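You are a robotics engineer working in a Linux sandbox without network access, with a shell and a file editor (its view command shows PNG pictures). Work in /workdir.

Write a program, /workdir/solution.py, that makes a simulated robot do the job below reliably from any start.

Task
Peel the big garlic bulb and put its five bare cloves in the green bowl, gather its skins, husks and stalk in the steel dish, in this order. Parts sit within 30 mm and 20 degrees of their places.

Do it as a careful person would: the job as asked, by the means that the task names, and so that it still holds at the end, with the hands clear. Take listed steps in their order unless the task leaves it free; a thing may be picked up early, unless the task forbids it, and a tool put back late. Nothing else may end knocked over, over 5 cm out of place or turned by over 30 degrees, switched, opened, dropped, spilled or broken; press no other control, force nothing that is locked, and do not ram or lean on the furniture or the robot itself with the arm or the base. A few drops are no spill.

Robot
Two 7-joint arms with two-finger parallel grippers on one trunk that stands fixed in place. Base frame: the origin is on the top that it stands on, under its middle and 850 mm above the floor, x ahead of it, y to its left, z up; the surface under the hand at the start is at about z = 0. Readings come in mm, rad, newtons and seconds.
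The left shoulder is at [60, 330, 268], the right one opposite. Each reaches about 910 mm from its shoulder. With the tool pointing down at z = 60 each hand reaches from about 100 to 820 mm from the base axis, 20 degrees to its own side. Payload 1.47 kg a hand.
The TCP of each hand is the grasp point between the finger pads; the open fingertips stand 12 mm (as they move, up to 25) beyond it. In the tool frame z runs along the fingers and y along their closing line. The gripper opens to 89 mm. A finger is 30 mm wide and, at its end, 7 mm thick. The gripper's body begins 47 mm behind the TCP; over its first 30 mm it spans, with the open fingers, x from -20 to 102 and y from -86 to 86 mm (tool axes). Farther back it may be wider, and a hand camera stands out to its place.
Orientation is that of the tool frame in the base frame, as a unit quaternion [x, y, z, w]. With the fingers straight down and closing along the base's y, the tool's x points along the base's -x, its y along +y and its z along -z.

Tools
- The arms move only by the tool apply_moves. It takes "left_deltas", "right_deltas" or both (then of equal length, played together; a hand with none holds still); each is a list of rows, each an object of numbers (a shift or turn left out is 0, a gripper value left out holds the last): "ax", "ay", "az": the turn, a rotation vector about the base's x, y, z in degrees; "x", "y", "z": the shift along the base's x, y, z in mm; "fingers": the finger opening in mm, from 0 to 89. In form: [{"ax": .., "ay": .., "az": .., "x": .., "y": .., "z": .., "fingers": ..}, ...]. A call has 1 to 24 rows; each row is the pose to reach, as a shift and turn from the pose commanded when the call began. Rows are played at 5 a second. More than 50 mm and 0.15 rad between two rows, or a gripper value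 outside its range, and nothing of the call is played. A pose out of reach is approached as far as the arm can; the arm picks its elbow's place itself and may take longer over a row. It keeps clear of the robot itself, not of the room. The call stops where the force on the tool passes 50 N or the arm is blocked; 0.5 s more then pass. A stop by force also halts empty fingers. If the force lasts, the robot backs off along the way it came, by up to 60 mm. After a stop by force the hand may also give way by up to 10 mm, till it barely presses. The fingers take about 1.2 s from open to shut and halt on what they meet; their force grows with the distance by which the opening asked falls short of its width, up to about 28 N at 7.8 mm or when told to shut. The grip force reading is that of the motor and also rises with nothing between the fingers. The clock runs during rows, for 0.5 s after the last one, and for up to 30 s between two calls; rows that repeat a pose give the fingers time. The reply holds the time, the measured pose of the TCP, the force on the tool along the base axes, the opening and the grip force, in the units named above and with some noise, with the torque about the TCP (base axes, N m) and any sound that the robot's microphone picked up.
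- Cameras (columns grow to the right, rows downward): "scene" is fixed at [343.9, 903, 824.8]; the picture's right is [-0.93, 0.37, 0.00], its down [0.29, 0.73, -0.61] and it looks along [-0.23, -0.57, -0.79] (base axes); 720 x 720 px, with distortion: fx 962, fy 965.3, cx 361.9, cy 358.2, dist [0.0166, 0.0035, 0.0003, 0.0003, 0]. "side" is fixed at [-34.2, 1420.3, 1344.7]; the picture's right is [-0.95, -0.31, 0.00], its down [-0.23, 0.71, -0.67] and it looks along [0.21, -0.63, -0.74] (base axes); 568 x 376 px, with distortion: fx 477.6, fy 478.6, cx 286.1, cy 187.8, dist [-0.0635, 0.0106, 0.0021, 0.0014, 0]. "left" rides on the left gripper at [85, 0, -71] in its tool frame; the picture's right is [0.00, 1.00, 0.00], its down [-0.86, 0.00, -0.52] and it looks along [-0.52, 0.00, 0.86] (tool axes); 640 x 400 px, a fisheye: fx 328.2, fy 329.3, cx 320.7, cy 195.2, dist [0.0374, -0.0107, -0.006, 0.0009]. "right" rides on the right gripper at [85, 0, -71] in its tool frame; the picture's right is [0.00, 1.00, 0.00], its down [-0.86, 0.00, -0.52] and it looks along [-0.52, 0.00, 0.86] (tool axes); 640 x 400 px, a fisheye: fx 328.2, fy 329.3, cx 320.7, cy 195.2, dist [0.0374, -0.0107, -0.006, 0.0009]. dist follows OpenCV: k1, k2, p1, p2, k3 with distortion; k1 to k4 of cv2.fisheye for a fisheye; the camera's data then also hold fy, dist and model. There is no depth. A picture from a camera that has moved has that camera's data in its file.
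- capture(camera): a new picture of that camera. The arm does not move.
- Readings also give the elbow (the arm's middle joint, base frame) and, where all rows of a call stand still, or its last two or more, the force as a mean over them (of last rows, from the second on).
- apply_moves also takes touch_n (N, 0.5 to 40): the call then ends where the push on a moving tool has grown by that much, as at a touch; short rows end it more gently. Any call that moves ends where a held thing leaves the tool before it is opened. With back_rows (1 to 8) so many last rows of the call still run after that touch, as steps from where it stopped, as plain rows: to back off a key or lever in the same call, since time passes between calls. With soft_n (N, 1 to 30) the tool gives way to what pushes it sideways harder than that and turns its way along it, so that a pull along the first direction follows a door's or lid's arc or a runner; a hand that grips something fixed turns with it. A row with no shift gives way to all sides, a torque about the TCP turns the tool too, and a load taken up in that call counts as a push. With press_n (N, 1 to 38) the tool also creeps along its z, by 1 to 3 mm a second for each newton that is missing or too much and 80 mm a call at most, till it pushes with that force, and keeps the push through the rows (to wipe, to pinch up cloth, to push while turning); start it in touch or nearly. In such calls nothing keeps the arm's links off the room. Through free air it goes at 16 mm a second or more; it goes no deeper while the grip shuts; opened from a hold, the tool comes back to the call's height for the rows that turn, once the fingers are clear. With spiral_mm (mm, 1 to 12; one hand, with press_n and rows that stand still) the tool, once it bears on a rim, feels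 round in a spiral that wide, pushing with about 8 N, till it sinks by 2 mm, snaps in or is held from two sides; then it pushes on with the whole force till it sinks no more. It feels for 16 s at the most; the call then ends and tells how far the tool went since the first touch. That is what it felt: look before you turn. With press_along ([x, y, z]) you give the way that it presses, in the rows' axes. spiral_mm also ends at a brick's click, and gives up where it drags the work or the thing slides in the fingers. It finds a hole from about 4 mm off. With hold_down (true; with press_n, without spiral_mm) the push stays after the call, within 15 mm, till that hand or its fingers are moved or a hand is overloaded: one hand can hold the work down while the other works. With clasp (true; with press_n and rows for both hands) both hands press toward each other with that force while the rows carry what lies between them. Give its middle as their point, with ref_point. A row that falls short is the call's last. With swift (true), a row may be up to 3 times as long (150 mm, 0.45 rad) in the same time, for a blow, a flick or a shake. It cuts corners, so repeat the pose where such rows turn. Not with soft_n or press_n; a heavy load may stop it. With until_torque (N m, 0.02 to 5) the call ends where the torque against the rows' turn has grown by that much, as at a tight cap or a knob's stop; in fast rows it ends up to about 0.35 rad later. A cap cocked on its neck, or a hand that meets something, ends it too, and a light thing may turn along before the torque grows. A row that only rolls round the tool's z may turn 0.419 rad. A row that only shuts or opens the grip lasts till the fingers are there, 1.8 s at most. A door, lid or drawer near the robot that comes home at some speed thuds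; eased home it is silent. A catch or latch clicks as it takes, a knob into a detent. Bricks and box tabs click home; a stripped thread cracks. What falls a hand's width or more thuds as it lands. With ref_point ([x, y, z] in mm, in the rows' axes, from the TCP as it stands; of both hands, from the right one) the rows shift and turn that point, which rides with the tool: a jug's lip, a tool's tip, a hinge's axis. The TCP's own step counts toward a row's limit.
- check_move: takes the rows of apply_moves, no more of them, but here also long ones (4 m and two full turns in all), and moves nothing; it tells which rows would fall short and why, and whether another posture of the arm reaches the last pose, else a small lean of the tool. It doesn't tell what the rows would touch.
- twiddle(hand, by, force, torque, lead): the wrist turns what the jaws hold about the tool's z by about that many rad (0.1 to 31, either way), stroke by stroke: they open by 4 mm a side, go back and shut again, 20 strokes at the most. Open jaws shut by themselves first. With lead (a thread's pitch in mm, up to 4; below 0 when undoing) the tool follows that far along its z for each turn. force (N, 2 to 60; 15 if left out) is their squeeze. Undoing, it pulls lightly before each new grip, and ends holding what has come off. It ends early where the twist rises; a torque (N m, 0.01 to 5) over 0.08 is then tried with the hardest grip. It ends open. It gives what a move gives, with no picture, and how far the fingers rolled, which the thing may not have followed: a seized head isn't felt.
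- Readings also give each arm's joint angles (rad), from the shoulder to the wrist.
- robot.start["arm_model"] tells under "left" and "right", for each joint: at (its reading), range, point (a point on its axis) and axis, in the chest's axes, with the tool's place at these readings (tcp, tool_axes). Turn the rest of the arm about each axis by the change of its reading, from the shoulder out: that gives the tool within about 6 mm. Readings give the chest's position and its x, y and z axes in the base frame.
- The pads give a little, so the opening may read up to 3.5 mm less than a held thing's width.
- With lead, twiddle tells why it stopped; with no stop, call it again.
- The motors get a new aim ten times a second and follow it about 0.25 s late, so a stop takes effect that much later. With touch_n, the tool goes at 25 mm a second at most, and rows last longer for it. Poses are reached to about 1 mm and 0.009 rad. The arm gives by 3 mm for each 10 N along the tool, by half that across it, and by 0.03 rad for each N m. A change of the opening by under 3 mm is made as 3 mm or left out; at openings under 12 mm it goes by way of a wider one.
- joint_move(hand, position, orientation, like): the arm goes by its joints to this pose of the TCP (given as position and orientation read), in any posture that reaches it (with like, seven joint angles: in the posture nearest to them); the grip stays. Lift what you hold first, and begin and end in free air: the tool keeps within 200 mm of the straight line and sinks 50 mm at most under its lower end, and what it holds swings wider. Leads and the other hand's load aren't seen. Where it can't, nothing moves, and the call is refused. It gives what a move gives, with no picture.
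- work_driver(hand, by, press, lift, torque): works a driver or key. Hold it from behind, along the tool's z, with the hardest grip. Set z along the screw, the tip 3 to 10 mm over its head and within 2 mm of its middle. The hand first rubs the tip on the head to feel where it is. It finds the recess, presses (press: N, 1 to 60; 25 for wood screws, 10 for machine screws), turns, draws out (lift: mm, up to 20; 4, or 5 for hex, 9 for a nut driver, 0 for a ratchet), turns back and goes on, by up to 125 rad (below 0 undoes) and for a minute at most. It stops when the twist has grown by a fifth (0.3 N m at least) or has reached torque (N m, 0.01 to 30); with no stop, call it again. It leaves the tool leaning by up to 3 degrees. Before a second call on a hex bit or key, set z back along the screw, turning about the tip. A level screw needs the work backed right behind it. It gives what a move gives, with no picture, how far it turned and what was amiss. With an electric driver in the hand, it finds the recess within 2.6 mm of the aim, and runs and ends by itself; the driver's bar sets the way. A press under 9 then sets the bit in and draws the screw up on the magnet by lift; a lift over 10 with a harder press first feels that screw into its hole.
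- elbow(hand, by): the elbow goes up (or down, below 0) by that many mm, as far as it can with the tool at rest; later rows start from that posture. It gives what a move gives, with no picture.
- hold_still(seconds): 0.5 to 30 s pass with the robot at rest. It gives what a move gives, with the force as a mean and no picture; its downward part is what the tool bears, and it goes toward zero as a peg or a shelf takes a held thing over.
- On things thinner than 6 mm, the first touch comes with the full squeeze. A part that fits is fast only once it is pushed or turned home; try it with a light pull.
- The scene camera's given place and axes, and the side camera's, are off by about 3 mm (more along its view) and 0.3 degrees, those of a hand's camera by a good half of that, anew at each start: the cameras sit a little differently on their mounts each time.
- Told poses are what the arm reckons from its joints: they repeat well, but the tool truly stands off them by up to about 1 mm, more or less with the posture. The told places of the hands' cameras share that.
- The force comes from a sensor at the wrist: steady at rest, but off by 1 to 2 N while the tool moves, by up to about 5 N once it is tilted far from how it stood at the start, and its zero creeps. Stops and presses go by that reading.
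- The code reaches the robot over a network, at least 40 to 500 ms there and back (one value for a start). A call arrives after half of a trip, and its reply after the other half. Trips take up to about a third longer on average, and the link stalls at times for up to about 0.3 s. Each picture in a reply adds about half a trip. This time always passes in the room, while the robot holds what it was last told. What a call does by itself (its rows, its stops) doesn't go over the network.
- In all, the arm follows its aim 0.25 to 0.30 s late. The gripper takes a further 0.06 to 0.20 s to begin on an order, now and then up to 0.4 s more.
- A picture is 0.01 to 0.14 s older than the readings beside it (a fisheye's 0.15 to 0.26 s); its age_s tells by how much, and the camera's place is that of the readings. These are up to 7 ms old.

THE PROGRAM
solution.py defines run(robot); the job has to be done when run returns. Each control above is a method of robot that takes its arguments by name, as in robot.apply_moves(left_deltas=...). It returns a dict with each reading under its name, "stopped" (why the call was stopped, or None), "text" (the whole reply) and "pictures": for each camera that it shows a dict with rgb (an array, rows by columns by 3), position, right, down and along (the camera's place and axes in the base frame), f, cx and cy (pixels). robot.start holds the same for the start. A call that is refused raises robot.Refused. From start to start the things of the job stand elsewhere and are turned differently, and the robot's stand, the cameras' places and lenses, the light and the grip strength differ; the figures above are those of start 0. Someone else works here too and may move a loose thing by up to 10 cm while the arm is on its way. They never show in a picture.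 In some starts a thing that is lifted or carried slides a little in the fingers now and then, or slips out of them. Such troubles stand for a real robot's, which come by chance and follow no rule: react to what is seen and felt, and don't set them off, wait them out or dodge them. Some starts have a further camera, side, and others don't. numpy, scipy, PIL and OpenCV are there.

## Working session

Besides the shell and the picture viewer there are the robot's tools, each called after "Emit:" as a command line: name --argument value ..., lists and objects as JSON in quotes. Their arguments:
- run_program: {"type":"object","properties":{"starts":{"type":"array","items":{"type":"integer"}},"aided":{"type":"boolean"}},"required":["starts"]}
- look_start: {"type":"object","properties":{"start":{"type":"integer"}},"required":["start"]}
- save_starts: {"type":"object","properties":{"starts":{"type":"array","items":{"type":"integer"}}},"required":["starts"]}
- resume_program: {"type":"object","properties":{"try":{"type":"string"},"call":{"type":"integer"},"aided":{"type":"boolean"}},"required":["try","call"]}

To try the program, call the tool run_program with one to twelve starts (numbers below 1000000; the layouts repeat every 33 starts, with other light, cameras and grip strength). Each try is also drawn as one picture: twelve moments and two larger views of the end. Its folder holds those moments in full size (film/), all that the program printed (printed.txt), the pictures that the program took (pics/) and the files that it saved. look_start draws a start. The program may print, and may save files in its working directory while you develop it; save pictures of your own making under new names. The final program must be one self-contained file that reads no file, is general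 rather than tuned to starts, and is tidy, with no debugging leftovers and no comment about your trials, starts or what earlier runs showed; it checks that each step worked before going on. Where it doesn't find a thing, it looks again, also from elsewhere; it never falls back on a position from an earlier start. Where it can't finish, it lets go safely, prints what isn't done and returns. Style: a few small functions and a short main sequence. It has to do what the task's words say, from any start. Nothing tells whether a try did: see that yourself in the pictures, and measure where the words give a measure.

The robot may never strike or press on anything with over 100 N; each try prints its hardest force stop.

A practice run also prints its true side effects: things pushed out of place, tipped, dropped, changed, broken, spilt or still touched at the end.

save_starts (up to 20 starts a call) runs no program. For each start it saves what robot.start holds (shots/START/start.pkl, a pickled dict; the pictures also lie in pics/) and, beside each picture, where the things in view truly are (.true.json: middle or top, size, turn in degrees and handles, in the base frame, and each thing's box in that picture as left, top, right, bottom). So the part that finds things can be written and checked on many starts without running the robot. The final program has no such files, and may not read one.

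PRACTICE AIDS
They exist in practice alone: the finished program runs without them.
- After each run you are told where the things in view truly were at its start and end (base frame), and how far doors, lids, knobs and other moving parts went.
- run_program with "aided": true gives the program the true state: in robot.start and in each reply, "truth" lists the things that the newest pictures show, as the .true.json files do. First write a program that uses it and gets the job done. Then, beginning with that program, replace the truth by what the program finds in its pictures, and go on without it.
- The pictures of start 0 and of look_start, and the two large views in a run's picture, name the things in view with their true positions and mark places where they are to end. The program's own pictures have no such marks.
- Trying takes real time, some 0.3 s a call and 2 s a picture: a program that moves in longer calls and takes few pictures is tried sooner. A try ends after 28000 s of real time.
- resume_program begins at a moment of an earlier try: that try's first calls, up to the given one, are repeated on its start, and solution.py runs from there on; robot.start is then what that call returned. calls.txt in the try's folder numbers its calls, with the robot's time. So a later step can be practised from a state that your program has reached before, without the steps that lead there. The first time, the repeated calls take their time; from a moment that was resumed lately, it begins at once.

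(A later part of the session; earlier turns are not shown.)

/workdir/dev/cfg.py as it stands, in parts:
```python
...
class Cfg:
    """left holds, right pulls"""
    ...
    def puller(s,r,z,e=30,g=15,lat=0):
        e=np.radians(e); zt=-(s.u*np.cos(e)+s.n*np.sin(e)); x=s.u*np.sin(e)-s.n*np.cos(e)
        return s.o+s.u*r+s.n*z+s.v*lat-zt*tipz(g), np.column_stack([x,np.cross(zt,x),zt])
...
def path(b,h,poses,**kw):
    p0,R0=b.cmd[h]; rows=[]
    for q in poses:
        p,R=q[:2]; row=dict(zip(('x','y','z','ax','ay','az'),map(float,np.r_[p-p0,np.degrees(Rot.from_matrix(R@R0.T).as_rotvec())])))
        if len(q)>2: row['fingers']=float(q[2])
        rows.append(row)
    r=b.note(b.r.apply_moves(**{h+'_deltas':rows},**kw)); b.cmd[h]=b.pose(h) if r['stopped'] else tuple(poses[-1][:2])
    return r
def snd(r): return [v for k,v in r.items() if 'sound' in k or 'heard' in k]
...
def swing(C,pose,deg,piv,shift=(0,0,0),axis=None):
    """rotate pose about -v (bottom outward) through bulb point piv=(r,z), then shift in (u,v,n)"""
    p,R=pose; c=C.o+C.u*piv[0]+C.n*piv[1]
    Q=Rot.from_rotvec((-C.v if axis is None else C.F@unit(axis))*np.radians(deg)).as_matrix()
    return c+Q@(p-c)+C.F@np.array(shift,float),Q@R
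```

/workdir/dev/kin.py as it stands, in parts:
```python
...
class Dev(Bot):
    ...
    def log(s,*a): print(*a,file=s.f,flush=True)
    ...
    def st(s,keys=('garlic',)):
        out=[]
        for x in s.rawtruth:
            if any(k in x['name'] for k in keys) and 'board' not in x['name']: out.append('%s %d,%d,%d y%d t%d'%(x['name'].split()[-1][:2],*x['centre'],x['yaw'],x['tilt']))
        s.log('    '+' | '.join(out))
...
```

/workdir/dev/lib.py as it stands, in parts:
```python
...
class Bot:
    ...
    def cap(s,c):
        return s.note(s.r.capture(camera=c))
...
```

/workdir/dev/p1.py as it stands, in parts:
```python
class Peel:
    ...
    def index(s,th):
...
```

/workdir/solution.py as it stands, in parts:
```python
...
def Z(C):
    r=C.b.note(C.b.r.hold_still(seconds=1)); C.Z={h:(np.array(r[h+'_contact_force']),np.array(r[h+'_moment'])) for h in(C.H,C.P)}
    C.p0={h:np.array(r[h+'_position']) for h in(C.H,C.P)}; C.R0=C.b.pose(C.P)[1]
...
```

View /workdir/start0/pics/000_scene.png

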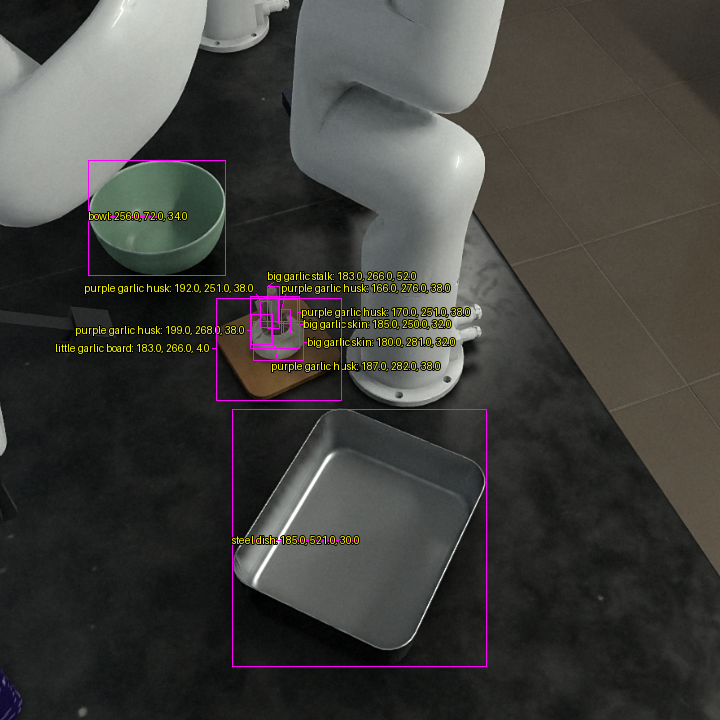

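```bash
cd /workdir && cat > dev/e16.py <<'EOF'
def L(C,tag):
    b=C.b; r=b.last; B=C.F.T; t=str(tag)
    e=B@(np.array(r[C.P+'_position'])-C.p0[C.P]); h=B@(np.array(r[C.H+'_position'])-C.p0[C.H])
    w=B@np.degrees(Rot.from_matrix(b.pose(C.P)[1]@C.R0.T).as_rotvec())
    F=(B@(r[C.P+'_contact_force']-C.Z[C.P][0])-B@(r[C.H+'_contact_force']-C.Z[C.H][0]))/2
    M=B@(r[C.P+'_moment']-C.Z[C.P][1])
    f=lambda v,n=1:' '.join('%5.*f'%(n,x) for x in v)
    b.log('%-6s d %s | w %s | F %s | M %s'%(t,f(e-h),f(w),f(F),f(M,2)))
def run(robot):
    b=Dev(robot); C=Cfg(b); C.H='left'; C.P='right'
    C.Z={'left': (np.array([-0.1,  0.1,  0.1]), np.array([ 0.05, -0.01,  0.  ])), 'right': (np.array([ 1. ,  1.1, -2.1]), np.array([0.11, 0.11, 0.09]))}
    C.p0={'left': np.array([360.5,  38.9, 112.4]), 'right': np.array([361.4, -11.6,  96. ])}
    pose=C.puller(11,58,15,lat=1.5); b.cmd['right']=pose; C.R0=b.pose('right')[1]
    L(C,'0')
    for i in range(1,N+1):
        q=swing(C,pose,DEG*i,PIV,np.array(SH)*i,AX)
        r=path(b,'right',[q]*2); L(C,i)
        if snd(r): break
    for j in range(AFTER):
        i+=1; q=swing(C,pose,DEG*i,PIV,np.array(SH)*i,AX); r=path(b,'right',[q]*2); L(C,i)
    for d in(1.5,3,5,8,14):
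        r=path(b,'right',[(q[0]+C.F@np.array(OUT)*d,q[1])]*2); L(C,'o%s'%d)
    b.cap('right'); C.st()
EOF
mk(){ (cat dev/lib.py dev/kin.py dev/cfg.py; echo "$1"; cat dev/e16.py) > solution.py; }
mk "N=14;DEG=1.0;PIV=(11,58);SH=(0,0,0);AX=(0,-1,0);AFTER=0;OUT=(1,0,0)"
```

```text
(no output)
```

Emit:
resume_program --try "runs/035_start9" --call 84 --aided true

```text
start 9: the program ran to its end; ended at 137 s after 17 calls; force stops 0; side effects: big garlic is still touched; big husk is still touched; picture: runs/036_start9/film.png
truly, at the start (base frame, mm): bowl middle [217.0, -211.0, 34.0], turned -115.0 degrees; steel dish middle [254.0, 211.0, 30.0], turned 60.0 degrees; purple garlic husk middle [239.0, -25.0, 38.0], turned -78.0 degrees; purple garlic husk middle [245.0, -8.0, 38.0], turned -78.0 degrees; purple garlic husk middle [233.0, 6.0, 38.0], turned -78.0 degrees; purple garlic husk middle [212.0, -2.0, 38.0], turned -78.0 degrees; purple garlic husk middle [217.0, -27.0, 38.0], turned -78.0 degrees; big garlic skin middle [232.0, -27.0, 32.0], turned -78.0 degrees; big garlic skin middle [226.0, 4.0, 32.0], turned -78.0 degrees; big garlic stalk middle [229.0, -11.0, 52.0], turned -78.0 degrees; little garlic board middle [229.0, -11.0, 4.0], turned -78.0 degrees
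truly, at the end (base frame, mm): bowl middle [217.0, -211.0, 34.0], turned -115.0 degrees; big garlic clove middle [464.0, -133.0, 14.0], turned -90.0 degrees; big garlic clove middle [360.0, -15.0, 57.0], turned 180.0 degrees; big garlic clove middle [375.0, -8.0, 50.0], turned 180.0 degrees; big garlic clove middle [348.0, 9.0, 39.0], turned 180.0 degrees; steel dish middle [254.0, 211.0, 30.0], turned 60.0 degrees; purple garlic husk middle [465.0, -145.0, 14.0], turned -90.0 degrees; purple garlic husk middle [360.0, -12.0, 68.0], turned 180.0 degrees; purple garlic husk middle [376.0, -3.0, 60.0], turned 180.0 degrees; purple garlic husk middle [373.0, 16.0, 49.0], turned 180.0 degrees; purple garlic husk middle [347.0, 16.0, 49.0], turned 180.0 degrees; big garlic skin middle [458.0, -139.0, 14.0], turned -90.0 degrees; big garlic skin middle [368.0, -141.0, 14.0], turned 90.0 degrees; big garlic stalk middle [360.0, 11.0, 68.0], turned 180.0 degrees; little garlic board middle [229.0, -11.0, 4.0], turned -78.0 degrees
```

```bash
cd /workdir && D=$(ls -d runs/* | tail -1); cat $D/log.txt
```

```text
0      d  -0.1   0.6   0.1 | w   0.0   0.0   0.0 | F  -0.1   0.6  -0.0 | M -0.00 -0.01 -0.01
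1      d  -0.4   0.5   0.3 | w  -0.1  -0.7  -0.1 | F  -0.1   0.4   0.4 | M  0.01  0.02 -0.04
2      d  -0.2   0.4   0.4 | w  -0.0  -1.5  -0.1 | F  -0.2   0.5   0.4 | M -0.01  0.08 -0.02
3      d  -0.3   0.4   0.9 | w  -0.1  -2.8  -0.1 | F   0.1   0.1   0.4 | M -0.01  0.04 -0.02
4      d  -0.7   0.6   1.2 | w  -0.1  -3.4  -0.2 | F   0.2   0.1   0.4 | M -0.02  0.02 -0.01
5      d  -0.8   0.7   1.6 | w  -0.2  -4.7  -0.2 | F   0.2  -0.4   0.4 | M -0.01  0.05 -0.02
6      d  -0.9   0.7   1.9 | w  -0.2  -5.5  -0.0 | F   0.3  -0.3   0.5 | M -0.00  0.04 -0.04
7      d  -0.7   0.8   2.4 | w  -0.2  -6.8   0.0 | F   0.2  -0.4   0.4 | M  0.01  0.04 -0.05
8      d  -0.8   0.5   2.6 | w  -0.2  -7.5  -0.0 | F   0.9   0.7  -0.2 | M  0.01 -0.07 -0.06
9      d  -1.0   0.3   2.9 | w  -0.2  -8.7  -0.0 | F   1.1   0.1   0.1 | M -0.01  0.00 -0.03
10     d  -1.0   0.5   3.1 | w  -0.1  -9.7  -0.1 | F   0.8  -0.2  -0.0 | M  0.00  0.01 -0.06
   ~ 130.3 pop
11     d  -2.0   0.4   5.0 | w  -0.2 -10.7   0.0 | F  -0.0  -0.3   0.8 | M -0.00 -0.04 -0.08
o1.5   d  -1.0   0.7   4.9 | w  -0.3 -10.4  -0.1 | F  -1.1  -0.3   1.4 | M -0.02  0.02 -0.05
o3     d   0.2   0.7   4.7 | w  -0.2 -10.6  -0.1 | F  -1.7  -0.2   0.8 | M -0.01  0.00 -0.03
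o5     d   2.1   0.9   5.1 | w  -0.2 -10.5   0.0 | F  -2.5  -0.2   1.5 | M -0.02  0.04 -0.02
o8     d   4.4   0.9   5.6 | w  -0.2 -10.5   0.0 | F  -2.9  -0.1   2.0 | M -0.01  0.02 -0.05
o14    d   7.7   0.6   5.5 | w  -0.2 -10.4   0.0 | F  -5.6  -0.3   3.0 | M -0.03  0.06 -0.03
    cl r144 a46 z-67 t85 | cl r19 a0 z29 t21 | cl r18 a58 z26 t31 | cl r16 a-132 z25 t31 | hu r152 a44 z-73 t85 | hu r22 a0 z40 t20 | hu r19 a58 z37 t31 | hu r18 a132 z37 t31 | hu r18 a-132 z37 t31 | sk r144 a43 z-70 t85 | sk r107 a4 z-71 t85 | st r2 a0 z52 t31
```

```bash
cd /workdir && ls runs/036_start9/pics runs/036_start9/film | tail -22; python3 dev/mont.py runs/035_start9/pics/106_right.png runs/035_start9/pics/108_right.png $(ls runs/036_start9/pics/*right.png | tail -1) -p 360,5,58 -m 45 -s 420
```

```text
runs/036_start9/film:
00_107s.png
01_107s.png
02_114s.png
03_114s.png
04_120s.png
05_120s.png
06_127s.png
07_127s.png
08_134s.png
09_134s.png
10_137s.png
11_137s.png

runs/036_start9/pics:
128_right.json
128_right.png
```

View /workdir/out/m.png

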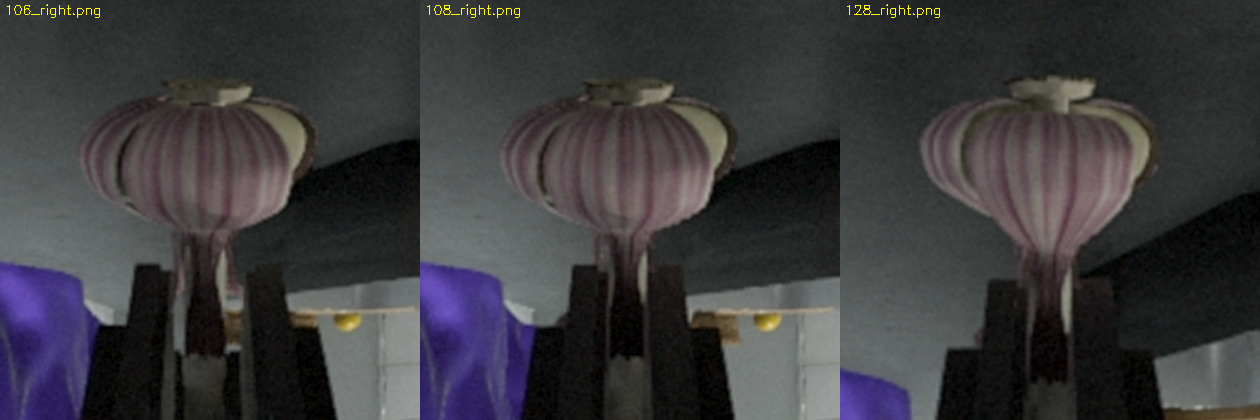

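```bash
cd /workdir && cat > mk.sh <<'EOF'
#!/bin/bash
# usage: mk.sh "header" file
(cat dev/lib.py dev/kin.py dev/cfg.py; echo "$1"; cat dev/$2) > solution.py
EOF
chmod +x mk.sh; cat > lg.sh <<'EOF'
#!/bin/bash
D=$(ls -d runs/* | tail -${1:-1} | head -1); echo $D; cat $D/log.txt
EOF
chmod +x lg.sh
python3 - <<'EOF'
s=open('dev/e16.py').read()
s=s.replace("    for j in range(AFTER):","    b.cap('right'); near(C)\n    for j in range(AFTER):").replace("b.cap('right'); C.st()","b.cap('right'); near(C)")
s+='''
def near(s):
    out=[]
    for x in s.b.rawtruth:
        if 'garlic' in x['name'] and 'board' not in x['name']:
            d=s.F.T@(np.array(x['centre'])-s.o)
            if np.linalg.norm(d)<90: out.append('%s %.0f,%.0f,%.0f t%d y%d'%(x['name'].split()[-1][:2],*d,x['tilt'],x['yaw']))
    s.b.log('    '+' | '.join(out))
'''
open('dev/e16.py','w').write(s)
EOF
./mk.sh "N=14;DEG=0;PIV=(11,58);SH=(0,0,0.4);AX=(0,-1,0);AFTER=0;OUT=(1,0,0)" e16.py
```

```text
(no output)
```

Emit:
resume_program --try "runs/035_start9" --call 84 --aided true

```text
start 9: the program ran to its end; ended at 129 s after 11 calls; force stops 0; side effects: big garlic is still touched; big husk is still touched; picture: runs/037_start9/film.png
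truly, at the start (base frame, mm): bowl middle [217.0, -211.0, 34.0], turned -115.0 degrees; steel dish middle [254.0, 211.0, 30.0], turned 60.0 degrees; purple garlic husk middle [239.0, -25.0, 38.0], turned -78.0 degrees; purple garlic husk middle [245.0, -8.0, 38.0], turned -78.0 degrees; purple garlic husk middle [233.0, 6.0, 38.0], turned -78.0 degrees; purple garlic husk middle [212.0, -2.0, 38.0], turned -78.0 degrees; purple garlic husk middle [217.0, -27.0, 38.0], turned -78.0 degrees; big garlic skin middle [232.0, -27.0, 32.0], turned -78.0 degrees; big garlic skin middle [226.0, 4.0, 32.0], turned -78.0 degrees; big garlic stalk middle [229.0, -11.0, 52.0], turned -78.0 degrees; little garlic board middle [229.0, -11.0, 4.0], turned -78.0 degrees
truly, at the end (base frame, mm): bowl middle [217.0, -211.0, 34.0], turned -115.0 degrees; big garlic clove middle [464.0, -133.0, 14.0], turned -90.0 degrees; big garlic clove middle [360.0, -24.0, 59.0], turned 180.0 degrees; big garlic clove middle [375.0, -5.0, 48.0], turned 180.0 degrees; big garlic clove middle [349.0, 12.0, 38.0], turned 180.0 degrees; steel dish middle [254.0, 211.0, 30.0], turned 60.0 degrees; purple garlic husk middle [465.0, -145.0, 14.0], turned -90.0 degrees; purple garlic husk middle [360.0, -19.0, 71.0], turned -180.0 degrees; purple garlic husk middle [376.0, 0.0, 59.0], turned 180.0 degrees; purple garlic husk middle [373.0, 19.0, 48.0], turned 180.0 degrees; purple garlic husk middle [348.0, 19.0, 48.0], turned 180.0 degrees; big garlic skin middle [458.0, -139.0, 14.0], turned -90.0 degrees; big garlic skin middle [368.0, -141.0, 14.0], turned 90.0 degrees; big garlic stalk middle [361.0, 13.0, 68.0], turned 180.0 degrees; little garlic board middle [229.0, -11.0, 4.0], turned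 -78.0 degrees
```

```bash
cd /workdir && ./lg.sh; ./mk.sh "N=14;DEG=0.8;PIV=(11,58);SH=(0,0,0);AX=(0.966,0,0.259);AFTER=0;OUT=(1,0,0)" e16.py
```

```text
runs/037_start9
0      d  -0.1   0.6   0.1 | w   0.0   0.0   0.0 | F  -0.1   0.6  -0.0 | M -0.00 -0.01 -0.01
1      d  -0.1   0.6   0.1 | w   0.0   0.0   0.0 | F  -0.2   0.5   0.2 | M  0.01 -0.04 -0.04
2      d  -0.1   0.6   0.1 | w   0.0   0.0   0.0 | F  -0.0   0.8   0.1 | M -0.00  0.00 -0.02
3      d  -0.2   0.6   0.1 | w  -0.0  -0.1  -0.1 | F   0.8   0.8  -1.1 | M  0.01 -0.03 -0.05
   ~ 122.1 pop
4      d  -0.2   0.5   0.0 | w   0.0  -0.1  -0.1 | F   0.9   0.8  -1.3 | M  0.01 -0.06 -0.03
    cl 14,0,26 t30 y180 | cl 5,15,27 t30 y180 | cl -15,-12,26 t30 y180 | hu 15,0,38 t30 y-180 | hu 6,16,38 t30 y180 | hu -16,13,39 t30 y180 | hu -16,-13,39 t30 y180 | st -1,0,52 t30 y180
o1.5   d   0.8   0.5   1.2 | w   0.0   0.0   0.0 | F  -0.4  -0.2   0.0 | M -0.00 -0.03 -0.04
o3     d   1.1   0.8   0.9 | w   0.0   0.0   0.0 | F  -2.2   0.0   0.0 | M  0.00 -0.01 -0.06
   ~ 126.0 pop
o5     d   5.3   0.7   0.8 | w   0.0   0.0   0.0 | F  -0.1  -0.4   0.3 | M  0.01 -0.04 -0.03
o8     d   8.0   0.7   1.2 | w   0.0   0.0   0.0 | F   0.0  -0.3   0.0 | M  0.02  0.00 -0.03
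o14    d  13.9   0.3   0.3 | w   0.0   0.0   0.0 | F  -0.1  -0.2   0.1 | M  0.01 -0.01 -0.03
    cl 28,0,26 t29 y180 | cl 6,15,26 t30 y180 | cl -14,-11,26 t30 y180 | hu 29,0,39 t30 y-180 | hu 7,16,38 t30 y180 | hu -15,13,38 t30 y180 | hu -15,-12,38 t30 y180 | st 0,1,52 t30 y180
```

Emit:
resume_program --try "runs/035_start9" --call 84 --aided true

```text
start 9: the program ran to its end; ended at 139 s after 20 calls; force stops 0; side effects: big garlic is still touched; big husk is still touched; picture: runs/038_start9/film.png
truly, at the start (base frame, mm): bowl middle [217.0, -211.0, 34.0], turned -115.0 degrees; steel dish middle [254.0, 211.0, 30.0], turned 60.0 degrees; purple garlic husk middle [239.0, -25.0, 38.0], turned -78.0 degrees; purple garlic husk middle [245.0, -8.0, 38.0], turned -78.0 degrees; purple garlic husk middle [233.0, 6.0, 38.0], turned -78.0 degrees; purple garlic husk middle [212.0, -2.0, 38.0], turned -78.0 degrees; purple garlic husk middle [217.0, -27.0, 38.0], turned -78.0 degrees; big garlic skin middle [232.0, -27.0, 32.0], turned -78.0 degrees; big garlic skin middle [226.0, 4.0, 32.0], turned -78.0 degrees; big garlic stalk middle [229.0, -11.0, 52.0], turned -78.0 degrees; little garlic board middle [229.0, -11.0, 4.0], turned -78.0 degrees
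truly, at the end (base frame, mm): bowl middle [217.0, -211.0, 34.0], turned -115.0 degrees; big garlic clove middle [464.0, -133.0, 14.0], turned -90.0 degrees; big garlic clove middle [359.0, -15.0, 57.0], turned 174.0 degrees; big garlic clove middle [374.0, -9.0, 50.0], turned 179.0 degrees; big garlic clove middle [348.0, 9.0, 39.0], turned 179.0 degrees; steel dish middle [254.0, 211.0, 30.0], turned 60.0 degrees; purple garlic husk middle [465.0, -145.0, 14.0], turned -90.0 degrees; purple garlic husk middle [359.0, -13.0, 68.0], turned 174.0 degrees; purple garlic husk middle [375.0, -3.0, 60.0], turned 179.0 degrees; purple garlic husk middle [372.0, 16.0, 49.0], turned 179.0 degrees; purple garlic husk middle [347.0, 16.0, 49.0], turned 179.0 degrees; big garlic skin middle [458.0, -139.0, 14.0], turned -90.0 degrees; big garlic skin middle [368.0, -141.0, 14.0], turned 90.0 degrees; big garlic stalk middle [359.0, 10.0, 69.0], turned 179.0 degrees; little garlic board middle [229.0, -11.0, 4.0], turned -78.0 degrees
```

```bash
cd /workdir && ./lg.sh
```

```text
runs/038_start9
0      d  -0.1   0.6   0.1 | w   0.0   0.0   0.0 | F  -0.1   0.6  -0.0 | M -0.00 -0.01 -0.01
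1      d  -0.0   0.6  -0.1 | w   0.5   0.3   0.1 | F  -0.0   0.2   0.0 | M -0.04 -0.01 -0.00
2      d  -0.1   0.4  -0.0 | w   1.5   0.2   0.3 | F   0.1   0.1   0.2 | M -0.08  0.04  0.01
3      d  -0.1   0.5  -0.0 | w   2.1   0.1   0.3 | F  -0.0   0.2   0.4 | M -0.07 -0.03  0.00
4      d  -0.1   0.5  -0.0 | w   3.1   0.1   0.6 | F  -0.2   0.4   0.2 | M -0.07 -0.02 -0.02
5      d  -0.0   0.6  -0.2 | w   3.6   0.5   1.0 | F  -0.0   0.4   0.1 | M -0.06  0.01 -0.05
6      d  -0.1   0.7  -0.2 | w   4.5   0.3   1.1 | F   0.1   0.4   0.4 | M -0.07  0.01 -0.05
7      d  -0.2   0.8  -0.1 | w   5.4   0.2   1.3 | F  -0.2   0.5   0.4 | M -0.06  0.02 -0.02
8      d  -0.1   0.7  -0.0 | w   6.3   0.2   1.6 | F  -0.2   0.8   0.6 | M -0.06 -0.03 -0.03
9      d  -0.2   0.8   0.0 | w   7.0   0.1   1.7 | F   0.1   0.6   0.5 | M -0.05  0.01 -0.04
10     d  -0.2   0.9   0.0 | w   7.8   0.1   1.9 | F   0.0   0.7   0.3 | M -0.06  0.04 -0.03
11     d  -0.2   0.9   0.0 | w   8.6   0.2   2.2 | F   0.1   1.0   0.6 | M -0.08  0.00 -0.04
12     d  -0.4   0.9  -0.0 | w   9.1  -0.0   2.5 | F  -0.1   0.9   0.5 | M -0.07  0.03 -0.03
   ~ 132.7 pop
13     d  -0.5   0.0  -0.1 | w  10.2   0.0   2.7 | F  -0.0  -0.0   0.0 | M  0.00  0.01  0.00
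    cl 14,1,26 t30 y-179 | cl 6,15,26 t30 y-180 | cl -15,-11,26 t30 y-180 | hu 15,0,38 t30 y-179 | hu 6,17,38 t30 y-180 | hu -16,14,39 t30 y-180 | hu -16,-12,39 t30 y-180 | st -1,1,52 t30 y-180
o1.5   d   0.7   0.8   1.1 | w  10.2   0.3   2.8 | F  -1.2  -0.5   2.2 | M -0.01  0.09 -0.03
o3     d   1.9   1.0   1.0 | w  10.2   0.4   2.7 | F  -2.0  -0.1   2.8 | M  0.00  0.08 -0.04
o5     d   3.1   0.9   1.1 | w  10.2   0.3   2.8 | F  -2.8   0.1   2.5 | M  0.01  0.04 -0.05
o8     d   4.7   1.4   1.3 | w  10.3   0.3   2.7 | F  -3.7   0.3   3.0 | M -0.01  0.10 -0.02
o14    d   8.6   1.1   1.4 | w  10.3   0.4   2.8 | F  -6.0   1.2   2.9 | M -0.00  0.07 -0.04
    cl 19,-1,29 t20 y174 | cl 10,14,26 t30 y179 | cl -11,-12,25 t30 y179 | hu 23,-1,39 t19 y174 | hu 10,15,37 t30 y179 | hu -12,12,37 t30 y179 | hu -12,-13,37 t30 y179 | st 3,0,52 t30 y179
```

```bash
cd /workdir && python3 - <<'EOF'
s=open('dev/e16.py').read()
a=s.index("    L(C,'0')"); z=s.index("def near")
s=s[:a]+'''    for seg in SEGS:
        r=path(b,'right',[(pose[0]+C.F@np.array(d,float),pose[1]) for d in seg]); L(C,seg[-1]); b.cap('right'); near(C)
'''+s[z:]
open('dev/e17.py','w').write(s)
EOF
./mk.sh "SEGS=[[(1,0,1),(2,0,2),(3,0,3),(4,0,4),(6,0,5),(8,0,6)],[(12,0,7),(20,0,8)]]" e17.py
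```

```text
(no output)
```

Emit:
resume_program --try "runs/035_start9" --call 84 --aided true

```text
start 9: the program ran to its end; ended at 121 s after 4 calls; force stops 0; side effects: big garlic is still touched; big husk is still touched; picture: runs/039_start9/film.png
truly, at the start (base frame, mm): bowl middle [217.0, -211.0, 34.0], turned -115.0 degrees; steel dish middle [254.0, 211.0, 30.0], turned 60.0 degrees; purple garlic husk middle [239.0, -25.0, 38.0], turned -78.0 degrees; purple garlic husk middle [245.0, -8.0, 38.0], turned -78.0 degrees; purple garlic husk middle [233.0, 6.0, 38.0], turned -78.0 degrees; purple garlic husk middle [212.0, -2.0, 38.0], turned -78.0 degrees; purple garlic husk middle [217.0, -27.0, 38.0], turned -78.0 degrees; big garlic skin middle [232.0, -27.0, 32.0], turned -78.0 degrees; big garlic skin middle [226.0, 4.0, 32.0], turned -78.0 degrees; big garlic stalk middle [229.0, -11.0, 52.0], turned -78.0 degrees; little garlic board middle [229.0, -11.0, 4.0], turned -78.0 degrees
truly, at the end (base frame, mm): bowl middle [217.0, -211.0, 34.0], turned -115.0 degrees; big garlic clove middle [464.0, -133.0, 14.0], turned -90.0 degrees; big garlic clove middle [360.0, -25.0, 67.0], turned 180.0 degrees; big garlic clove middle [375.0, -5.0, 48.0], turned 180.0 degrees; big garlic clove middle [348.0, 12.0, 38.0], turned 180.0 degrees; steel dish middle [254.0, 211.0, 30.0], turned 60.0 degrees; purple garlic husk middle [465.0, -145.0, 14.0], turned -90.0 degrees; purple garlic husk middle [360.0, -21.0, 79.0], turned -180.0 degrees; purple garlic husk middle [376.0, 0.0, 59.0], turned 180.0 degrees; purple garlic husk middle [373.0, 19.0, 48.0], turned 180.0 degrees; purple garlic husk middle [347.0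, 19.0, 48.0], turned 180.0 degrees; big garlic skin middle [458.0, -139.0, 14.0], turned -90.0 degrees; big garlic skin middle [368.0, -141.0, 14.0], turned 90.0 degrees; big garlic stalk middle [360.0, 14.0, 67.0], turned 180.0 degrees; little garlic board middle [229.0, -11.0, 4.0], turned -78.0 degrees
```

```bash
cd /workdir && ./lg.sh; ./mk.sh "SEGS=[[(0,0,.7),(0,0,1.4),(0,0,2)],[(0,0,3),(0,0,4)],[(0,0,6),(0,0,8)],[(3,0,8),(6,0,8)],[(12,0,8),(20,0,8)]]" e17.py
```

```text
runs/039_start9
   ~ 119.4 pop, pop
(8, 0, 6) d   8.1   0.4   5.7 | w   0.1   0.0  -0.1 | F  -0.2   0.0  -0.0 | M -0.00  0.02 -0.02
    cl 21,0,31 t28 y180 | cl 6,15,26 t30 y180 | cl -14,-12,26 t30 y180 | hu 23,0,44 t29 y-180 | hu 7,16,38 t30 y180 | hu -15,13,38 t30 y180 | hu -15,-13,38 t30 y180 | st -1,0,52 t30 y180
(20, 0, 8) d  19.8   0.1   7.5 | w   0.0   0.0   0.0 | F  -0.1  -0.1  -0.1 | M  0.02  0.04 -0.08
    cl 33,0,33 t28 y180 | cl 6,15,26 t30 y180 | cl -14,-12,26 t30 y180 | hu 35,0,45 t29 y-180 | hu 7,16,38 t30 y180 | hu -15,13,38 t30 y180 | hu -15,-13,38 t30 y180 | st -1,0,52 t30 y180
```

Emit:
resume_program --try "runs/035_start9" --call 84 --aided true

```text
start 9: the program ran to its end; ended at 125 s after 10 calls; force stops 0; side effects: big garlic is still touched; big husk is still touched; picture: runs/040_start9/film.png
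truly, at the start (base frame, mm): bowl middle [217.0, -211.0, 34.0], turned -115.0 degrees; steel dish middle [254.0, 211.0, 30.0], turned 60.0 degrees; purple garlic husk middle [239.0, -25.0, 38.0], turned -78.0 degrees; purple garlic husk middle [245.0, -8.0, 38.0], turned -78.0 degrees; purple garlic husk middle [233.0, 6.0, 38.0], turned -78.0 degrees; purple garlic husk middle [212.0, -2.0, 38.0], turned -78.0 degrees; purple garlic husk middle [217.0, -27.0, 38.0], turned -78.0 degrees; big garlic skin middle [232.0, -27.0, 32.0], turned -78.0 degrees; big garlic skin middle [226.0, 4.0, 32.0], turned -78.0 degrees; big garlic stalk middle [229.0, -11.0, 52.0], turned -78.0 degrees; little garlic board middle [229.0, -11.0, 4.0], turned -78.0 degrees
truly, at the end (base frame, mm): bowl middle [217.0, -211.0, 34.0], turned -115.0 degrees; big garlic clove middle [464.0, -133.0, 14.0], turned -90.0 degrees; big garlic clove middle [361.0, -25.0, 68.0], turned -180.0 degrees; big garlic clove middle [375.0, -4.0, 48.0], turned 180.0 degrees; big garlic clove middle [348.0, 13.0, 38.0], turned 180.0 degrees; steel dish middle [254.0, 211.0, 30.0], turned 60.0 degrees; purple garlic husk middle [465.0, -145.0, 14.0], turned -90.0 degrees; purple garlic husk middle [360.0, -20.0, 80.0], turned -180.0 degrees; purple garlic husk middle [376.0, 1.0, 58.0], turned 180.0 degrees; purple garlic husk middle [373.0, 20.0, 47.0], turned 180.0 degrees; purple garlic husk middle [347.0, 20.0, 48.0], turned 180.0 degrees; big garlic skin middle [458.0, -139.0, 14.0], turned -90.0 degrees; big garlic skin middle [368.0, -141.0, 14.0], turned 90.0 degrees; big garlic stalk middle [360.0, 14.0, 67.0], turned 180.0 degrees; little garlic board middle [229.0, -11.0, 4.0], turned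 -78.0 degrees
```

```bash
cd /workdir && ./lg.sh
```

```text
runs/040_start9
   ~ 118.8 pop
(0, 0, 2) d   0.1   0.5   0.9 | w   0.0  -0.1  -0.1 | F   0.9   0.1  -0.8 | M  0.00 -0.08 -0.06
    cl 14,0,26 t30 y-180 | cl 5,15,27 t30 y180 | cl -16,-11,27 t30 y180 | hu 16,0,39 t30 y-180 | hu 6,16,38 t30 y-180 | hu -16,13,38 t30 y180 | hu -16,-12,38 t30 y180 | st -1,1,52 t30 y180
(0, 0, 4) d   0.7   0.4   1.2 | w  -0.0  -0.3  -0.1 | F   0.9   0.7  -3.5 | M  0.01 -0.11 -0.05
    cl 14,0,27 t30 y180 | cl 5,15,27 t30 y180 | cl -15,-11,28 t30 y180 | hu 15,0,40 t30 y-180 | hu 6,16,39 t30 y180 | hu -16,13,39 t30 y180 | hu -16,-12,39 t30 y180 | st -1,1,53 t30 y180
   ~ 121.8 pop
(0, 0, 8) d   0.2   0.4   6.7 | w  -0.2   0.1  -0.0 | F   0.6  -0.0  -1.9 | M  0.02 -0.02 -0.08
    cl 13,0,32 t29 y-180 | cl 5,15,27 t30 y180 | cl -14,-11,27 t30 y180 | hu 16,0,46 t30 y-180 | hu 6,16,39 t30 y-180 | hu -16,14,39 t30 y180 | hu -16,-12,39 t30 y180 | st -1,1,53 t30 y180
(6, 0, 8) d   5.4   0.9   8.0 | w  -0.1   0.3   0.0 | F   0.1  -0.2  -0.7 | M -0.00  0.01 -0.04
    cl 19,1,33 t29 y-180 | cl 5,15,27 t30 y180 | cl -15,-12,26 t30 y180 | hu 21,0,46 t30 y-180 | hu 6,16,38 t30 y180 | hu -16,13,38 t30 y180 | hu -16,-13,39 t30 y180 | st -1,0,52 t30 y180
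(20, 0, 8) d  20.2   0.5   8.1 | w  -0.2   0.3   0.1 | F  -0.0  -0.2   0.0 | M  0.01  0.00 -0.04
    cl 33,1,33 t29 y-180 | cl 5,15,27 t30 y180 | cl -15,-12,26 t30 y180 | hu 35,0,46 t30 y-180 | hu 6,16,38 t30 y180 | hu -16,13,38 t30 y180 | hu -16,-13,39 t30 y180 | st -1,0,52 t30 y180
```

```bash
cd /workdir && sed -i 's/L(C,seg\[-1\]); b.cap(.right.); near(C)/L(C,seg[-1])\n    b.cap("right"); near(C)/' dev/e17.py && ./mk.sh "SEGS=[[(0,0,.7),(0,0,1.4),(0,0,2)],[(0,0,2.8)],[(0,0,1),(0,0,0)],[(1,0,-.5)],[(2,0,-.8)],[(3.5,0,-1.3)],[(5,0,-1.8)],[(8,0,-2.5)],[(14,0,-2.5),(20,0,-2.5)]]" e17.py
```

```text
(no output)
```

Emit:
resume_program --try "runs/035_start9" --call 84 --aided true

```text
start 9: the program ran to its end; ended at 128 s after 10 calls; force stops 0; side effects: big garlic is still touched; big husk is still touched; picture: runs/041_start9/film.png
truly, at the start (base frame, mm): bowl middle [217.0, -211.0, 34.0], turned -115.0 degrees; steel dish middle [254.0, 211.0, 30.0], turned 60.0 degrees; purple garlic husk middle [239.0, -25.0, 38.0], turned -78.0 degrees; purple garlic husk middle [245.0, -8.0, 38.0], turned -78.0 degrees; purple garlic husk middle [233.0, 6.0, 38.0], turned -78.0 degrees; purple garlic husk middle [212.0, -2.0, 38.0], turned -78.0 degrees; purple garlic husk middle [217.0, -27.0, 38.0], turned -78.0 degrees; big garlic skin middle [232.0, -27.0, 32.0], turned -78.0 degrees; big garlic skin middle [226.0, 4.0, 32.0], turned -78.0 degrees; big garlic stalk middle [229.0, -11.0, 52.0], turned -78.0 degrees; little garlic board middle [229.0, -11.0, 4.0], turned -78.0 degrees
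truly, at the end (base frame, mm): bowl middle [217.0, -211.0, 34.0], turned -115.0 degrees; big garlic clove middle [464.0, -133.0, 14.0], turned -90.0 degrees; big garlic clove middle [360.0, -14.0, 55.0], turned 179.0 degrees; big garlic clove middle [349.0, 10.0, 39.0], turned 179.0 degrees; steel dish middle [254.0, 211.0, 30.0], turned 60.0 degrees; purple garlic husk middle [465.0, -145.0, 14.0], turned -90.0 degrees; purple garlic husk middle [359.0, -24.0, 69.0], turned 180.0 degrees; purple garlic husk middle [376.0, -2.0, 60.0], turned 179.0 degrees; purple garlic husk middle [373.0, 17.0, 48.0], turned 179.0 degrees; purple garlic husk middle [348.0, 17.0, 48.0], turned 179.0 degrees; big garlic skin middle [458.0, -139.0, 14.0], turned -90.0 degrees; big garlic skin middle [368.0, -141.0, 14.0], turned 90.0 degrees; big garlic stalk middle [361.0, 12.0, 68.0], turned 179.0 degrees; little garlic board middle [229.0, -11.0, 4.0], turned -78.0 degrees
```

```bash
cd /workdir && ./lg.sh
```

```text
runs/041_start9
   ~ 118.8 pop
(0, 0, 2) d   0.1   0.4   1.0 | w   0.0  -0.1  -0.1 | F   0.6   0.1  -1.5 | M  0.01 -0.08 -0.05
(0, 0, 2.8) d   0.7   1.0   1.1 | w  -0.1  -0.2  -0.0 | F   0.7   0.0  -2.2 | M -0.00 -0.12 -0.04
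(0, 0, 0) d   0.3   0.8   0.4 | w  -0.1   0.0  -0.1 | F   1.0  -0.3   1.4 | M -0.01 -0.01 -0.03
(1, 0, -0.5) d   0.9   1.0   0.8 | w   0.0   0.1  -0.1 | F  -0.6   0.0   2.8 | M -0.00  0.05 -0.04
(2, 0, -0.8) d   1.3   0.9   0.8 | w   0.1   0.3   0.0 | F  -1.8   0.2   2.9 | M  0.01  0.07 -0.06
(3.5, 0, -1.3) d   1.2   0.8   0.6 | w   0.1   0.3   0.0 | F  -2.8  -0.4   3.5 | M -0.01  0.08 -0.08
(5, 0, -1.8) d   1.5   0.8   0.6 | w   0.1   0.5   0.1 | F  -3.5   0.2   4.0 | M  0.01  0.13 -0.05
(8, 0, -2.5) d   2.3   0.7   0.8 | w   0.2   0.5   0.1 | F  -4.9  -0.2   5.0 | M -0.01  0.16 -0.03
(20, 0, -2.5) d  19.5  -0.4  -3.6 | w  -0.0   0.1   0.1 | F  -0.1  -0.5   0.3 | M  0.01 -0.02 -0.05
    cl 17,0,28 t33 y179 | cl -12,-11,26 t33 y179 | hu 33,-1,35 t25 y180 | hu 8,16,38 t33 y179 | hu -13,14,37 t33 y179 | hu -13,-12,37 t33 y179 | st 1,1,52 t33 y179
```

```bash
cd /workdir && python3 - <<'EOF'
s=open('dev/e16.py').read()
s=s.replace("f(F),f(M,2)))","f(F),f(M,2))); return F")
a=s.index("    L(C,'0')"); z=s.index("def near")
s=s[:a]+'''    d=np.zeros(3)
    def go():
        r=path(b,'right',[(pose[0]+C.F@d,pose[1])]); return L(C,'%4.1f %4.1f'%(d[0],d[2])),'pop' in str(snd(r))
    pop=False
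    while not pop:
        d[0]+=0.7; F,pop=go()
        if F[0]<-PRE: break
    while not pop:
        d[2]+=0.6; F,pop=go()
        if F[2]<-2: break
    for k in range(14):
        d[2]+=np.clip(F[2]*0.7,-1,1); d[0]+=1.0 if F[0]>-1.2 else -0.5
        F,pop=go()
        if d[0]>9: break
    d[0]+=10; go()
    b.cap("right"); near(C)
'''+s[z:]
open('dev/e18.py','w').write(s)
EOF
./mk.sh "PRE=1.5" e18.py
```

```text
(no output)
```

Emit:
resume_program --try "runs/035_start9" --call 84 --aided true

```text
start 9: the program ran to its end; ended at 137 s after 21 calls; force stops 0; side effects: big garlic is still touched; big husk is still touched; picture: runs/042_start9/film.png
truly, at the start (base frame, mm): bowl middle [217.0, -211.0, 34.0], turned -115.0 degrees; steel dish middle [254.0, 211.0, 30.0], turned 60.0 degrees; purple garlic husk middle [239.0, -25.0, 38.0], turned -78.0 degrees; purple garlic husk middle [245.0, -8.0, 38.0], turned -78.0 degrees; purple garlic husk middle [233.0, 6.0, 38.0], turned -78.0 degrees; purple garlic husk middle [212.0, -2.0, 38.0], turned -78.0 degrees; purple garlic husk middle [217.0, -27.0, 38.0], turned -78.0 degrees; big garlic skin middle [232.0, -27.0, 32.0], turned -78.0 degrees; big garlic skin middle [226.0, 4.0, 32.0], turned -78.0 degrees; big garlic stalk middle [229.0, -11.0, 52.0], turned -78.0 degrees; little garlic board middle [229.0, -11.0, 4.0], turned -78.0 degrees
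truly, at the end (base frame, mm): bowl middle [217.0, -211.0, 34.0], turned -115.0 degrees; big garlic clove middle [464.0, -133.0, 14.0], turned -90.0 degrees; big garlic clove middle [360.0, -23.0, 59.0], turned 180.0 degrees; big garlic clove middle [375.0, -5.0, 48.0], turned 180.0 degrees; big garlic clove middle [349.0, 13.0, 38.0], turned 180.0 degrees; steel dish middle [254.0, 211.0, 30.0], turned 60.0 degrees; purple garlic husk middle [465.0, -145.0, 14.0], turned -90.0 degrees; purple garlic husk middle [360.0, -19.0, 71.0], turned -180.0 degrees; purple garlic husk middle [376.0, 0.0, 59.0], turned 180.0 degrees; purple garlic husk middle [373.0, 19.0, 48.0], turned 180.0 degrees; purple garlic husk middle [348.0, 19.0, 48.0], turned 180.0 degrees; big garlic skin middle [458.0, -139.0, 14.0], turned -90.0 degrees; big garlic skin middle [368.0, -141.0, 14.0], turned 90.0 degrees; big garlic stalk middle [361.0, 14.0, 67.0], turned 180.0 degrees; little garlic board middle [229.0, -11.0, 4.0], turned -78.0 degrees
```

```bash
cd /workdir && ./lg.sh
```

```text
runs/042_start9
 0.7  0.0 d  -0.1   0.6   0.1 | w   0.0   0.0   0.0 | F  -0.2   0.7   0.1 | M -0.01 -0.04  0.00
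 1.4  0.0 d   0.7   0.6  -0.0 | w   0.0   0.0   0.0 | F  -1.8   0.6   0.3 | M -0.00  0.03 -0.04
 1.4  0.6 d   0.6   0.6   0.0 | w   0.0   0.0   0.0 | F  -1.4   0.5   0.1 | M -0.01  0.04 -0.02
 1.4  1.2 d   0.6   0.8   0.0 | w   0.0   0.0   0.0 | F  -1.6   0.9  -1.0 | M -0.02 -0.03  0.01
   ~ 122.3 pop
 1.4  1.8 d   1.0   0.8   1.0 | w   0.0   0.0   0.0 | F  -0.8  -0.1   0.3 | M -0.01  0.02 -0.03
 2.4  2.0 d   1.2   0.9   1.1 | w   0.0  -0.1  -0.1 | F  -0.9   0.2  -0.5 | M  0.00  0.01 -0.04
 3.4  1.7 d   1.7   0.8   1.2 | w   0.0   0.0   0.0 | F  -2.4   0.4  -0.5 | M -0.00  0.03 -0.01
 2.9  1.3 d   1.9   0.9   1.3 | w   0.0   0.0   0.0 | F  -2.8   0.0  -0.4 | M -0.00  0.04 -0.02
 2.4  1.0 d   1.6   0.8   1.2 | w   0.0   0.0   0.0 | F  -2.1   0.1  -0.1 | M -0.01  0.00 -0.00
 1.9  1.0 d   1.5   0.8   1.2 | w   0.0   0.0   0.0 | F  -1.7  -0.1   0.8 | M -0.00 -0.01 -0.01
 1.4  1.5 d   1.4   0.8   1.2 | w   0.0   0.0   0.0 | F  -1.0   0.1   0.6 | M -0.00 -0.03 -0.02
 2.4  1.9 d   1.4   0.8   1.3 | w   0.0  -0.1  -0.1 | F  -1.1   0.3  -0.6 | M  0.01 -0.05 -0.03
 3.4  1.5 d   2.1   0.8   1.2 | w   0.0   0.1  -0.1 | F  -2.8  -0.2   0.4 | M  0.01  0.03 -0.05
 2.9  1.8 d   1.9   0.8   1.3 | w   0.0   0.0   0.0 | F  -2.3   0.1  -0.0 | M  0.01  0.03 -0.05
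 2.4  1.8 d   2.0   0.8   1.2 | w   0.0   0.0   0.0 | F  -2.0   0.0   0.3 | M  0.01  0.03 -0.04
 1.9  1.9 d   1.6   0.8   1.3 | w   0.0   0.0   0.0 | F  -1.6   0.0   0.1 | M  0.01  0.03 -0.04
 1.4  2.0 d   1.4   0.8   1.3 | w   0.0   0.0   0.0 | F  -1.2  -0.0   0.1 | M  0.00  0.00 -0.01
 2.4  2.1 d   1.5   0.8   1.3 | w   0.0  -0.1  -0.1 | F  -1.1   0.2  -0.8 | M  0.01 -0.02 -0.05
 3.4  1.5 d   1.8   0.7   1.3 | w   0.0  -0.1  -0.1 | F  -2.8  -0.1   0.1 | M  0.01  0.01 -0.05
   ~ 136.8 pop
13.4  1.5 d  14.4   0.4   0.9 | w   0.0  -0.1  -0.1 | F  -0.5  -0.1   0.1 | M  0.00 -0.01 -0.01
    cl 27,0,27 t29 y180 | cl 6,15,26 t30 y180 | cl -15,-11,26 t30 y180 | hu 29,0,39 t30 y-180 | hu 6,16,38 t30 y180 | hu -15,13,37 t30 y180 | hu -15,-13,38 t30 y180 | st -1,0,52 t30 y180
```

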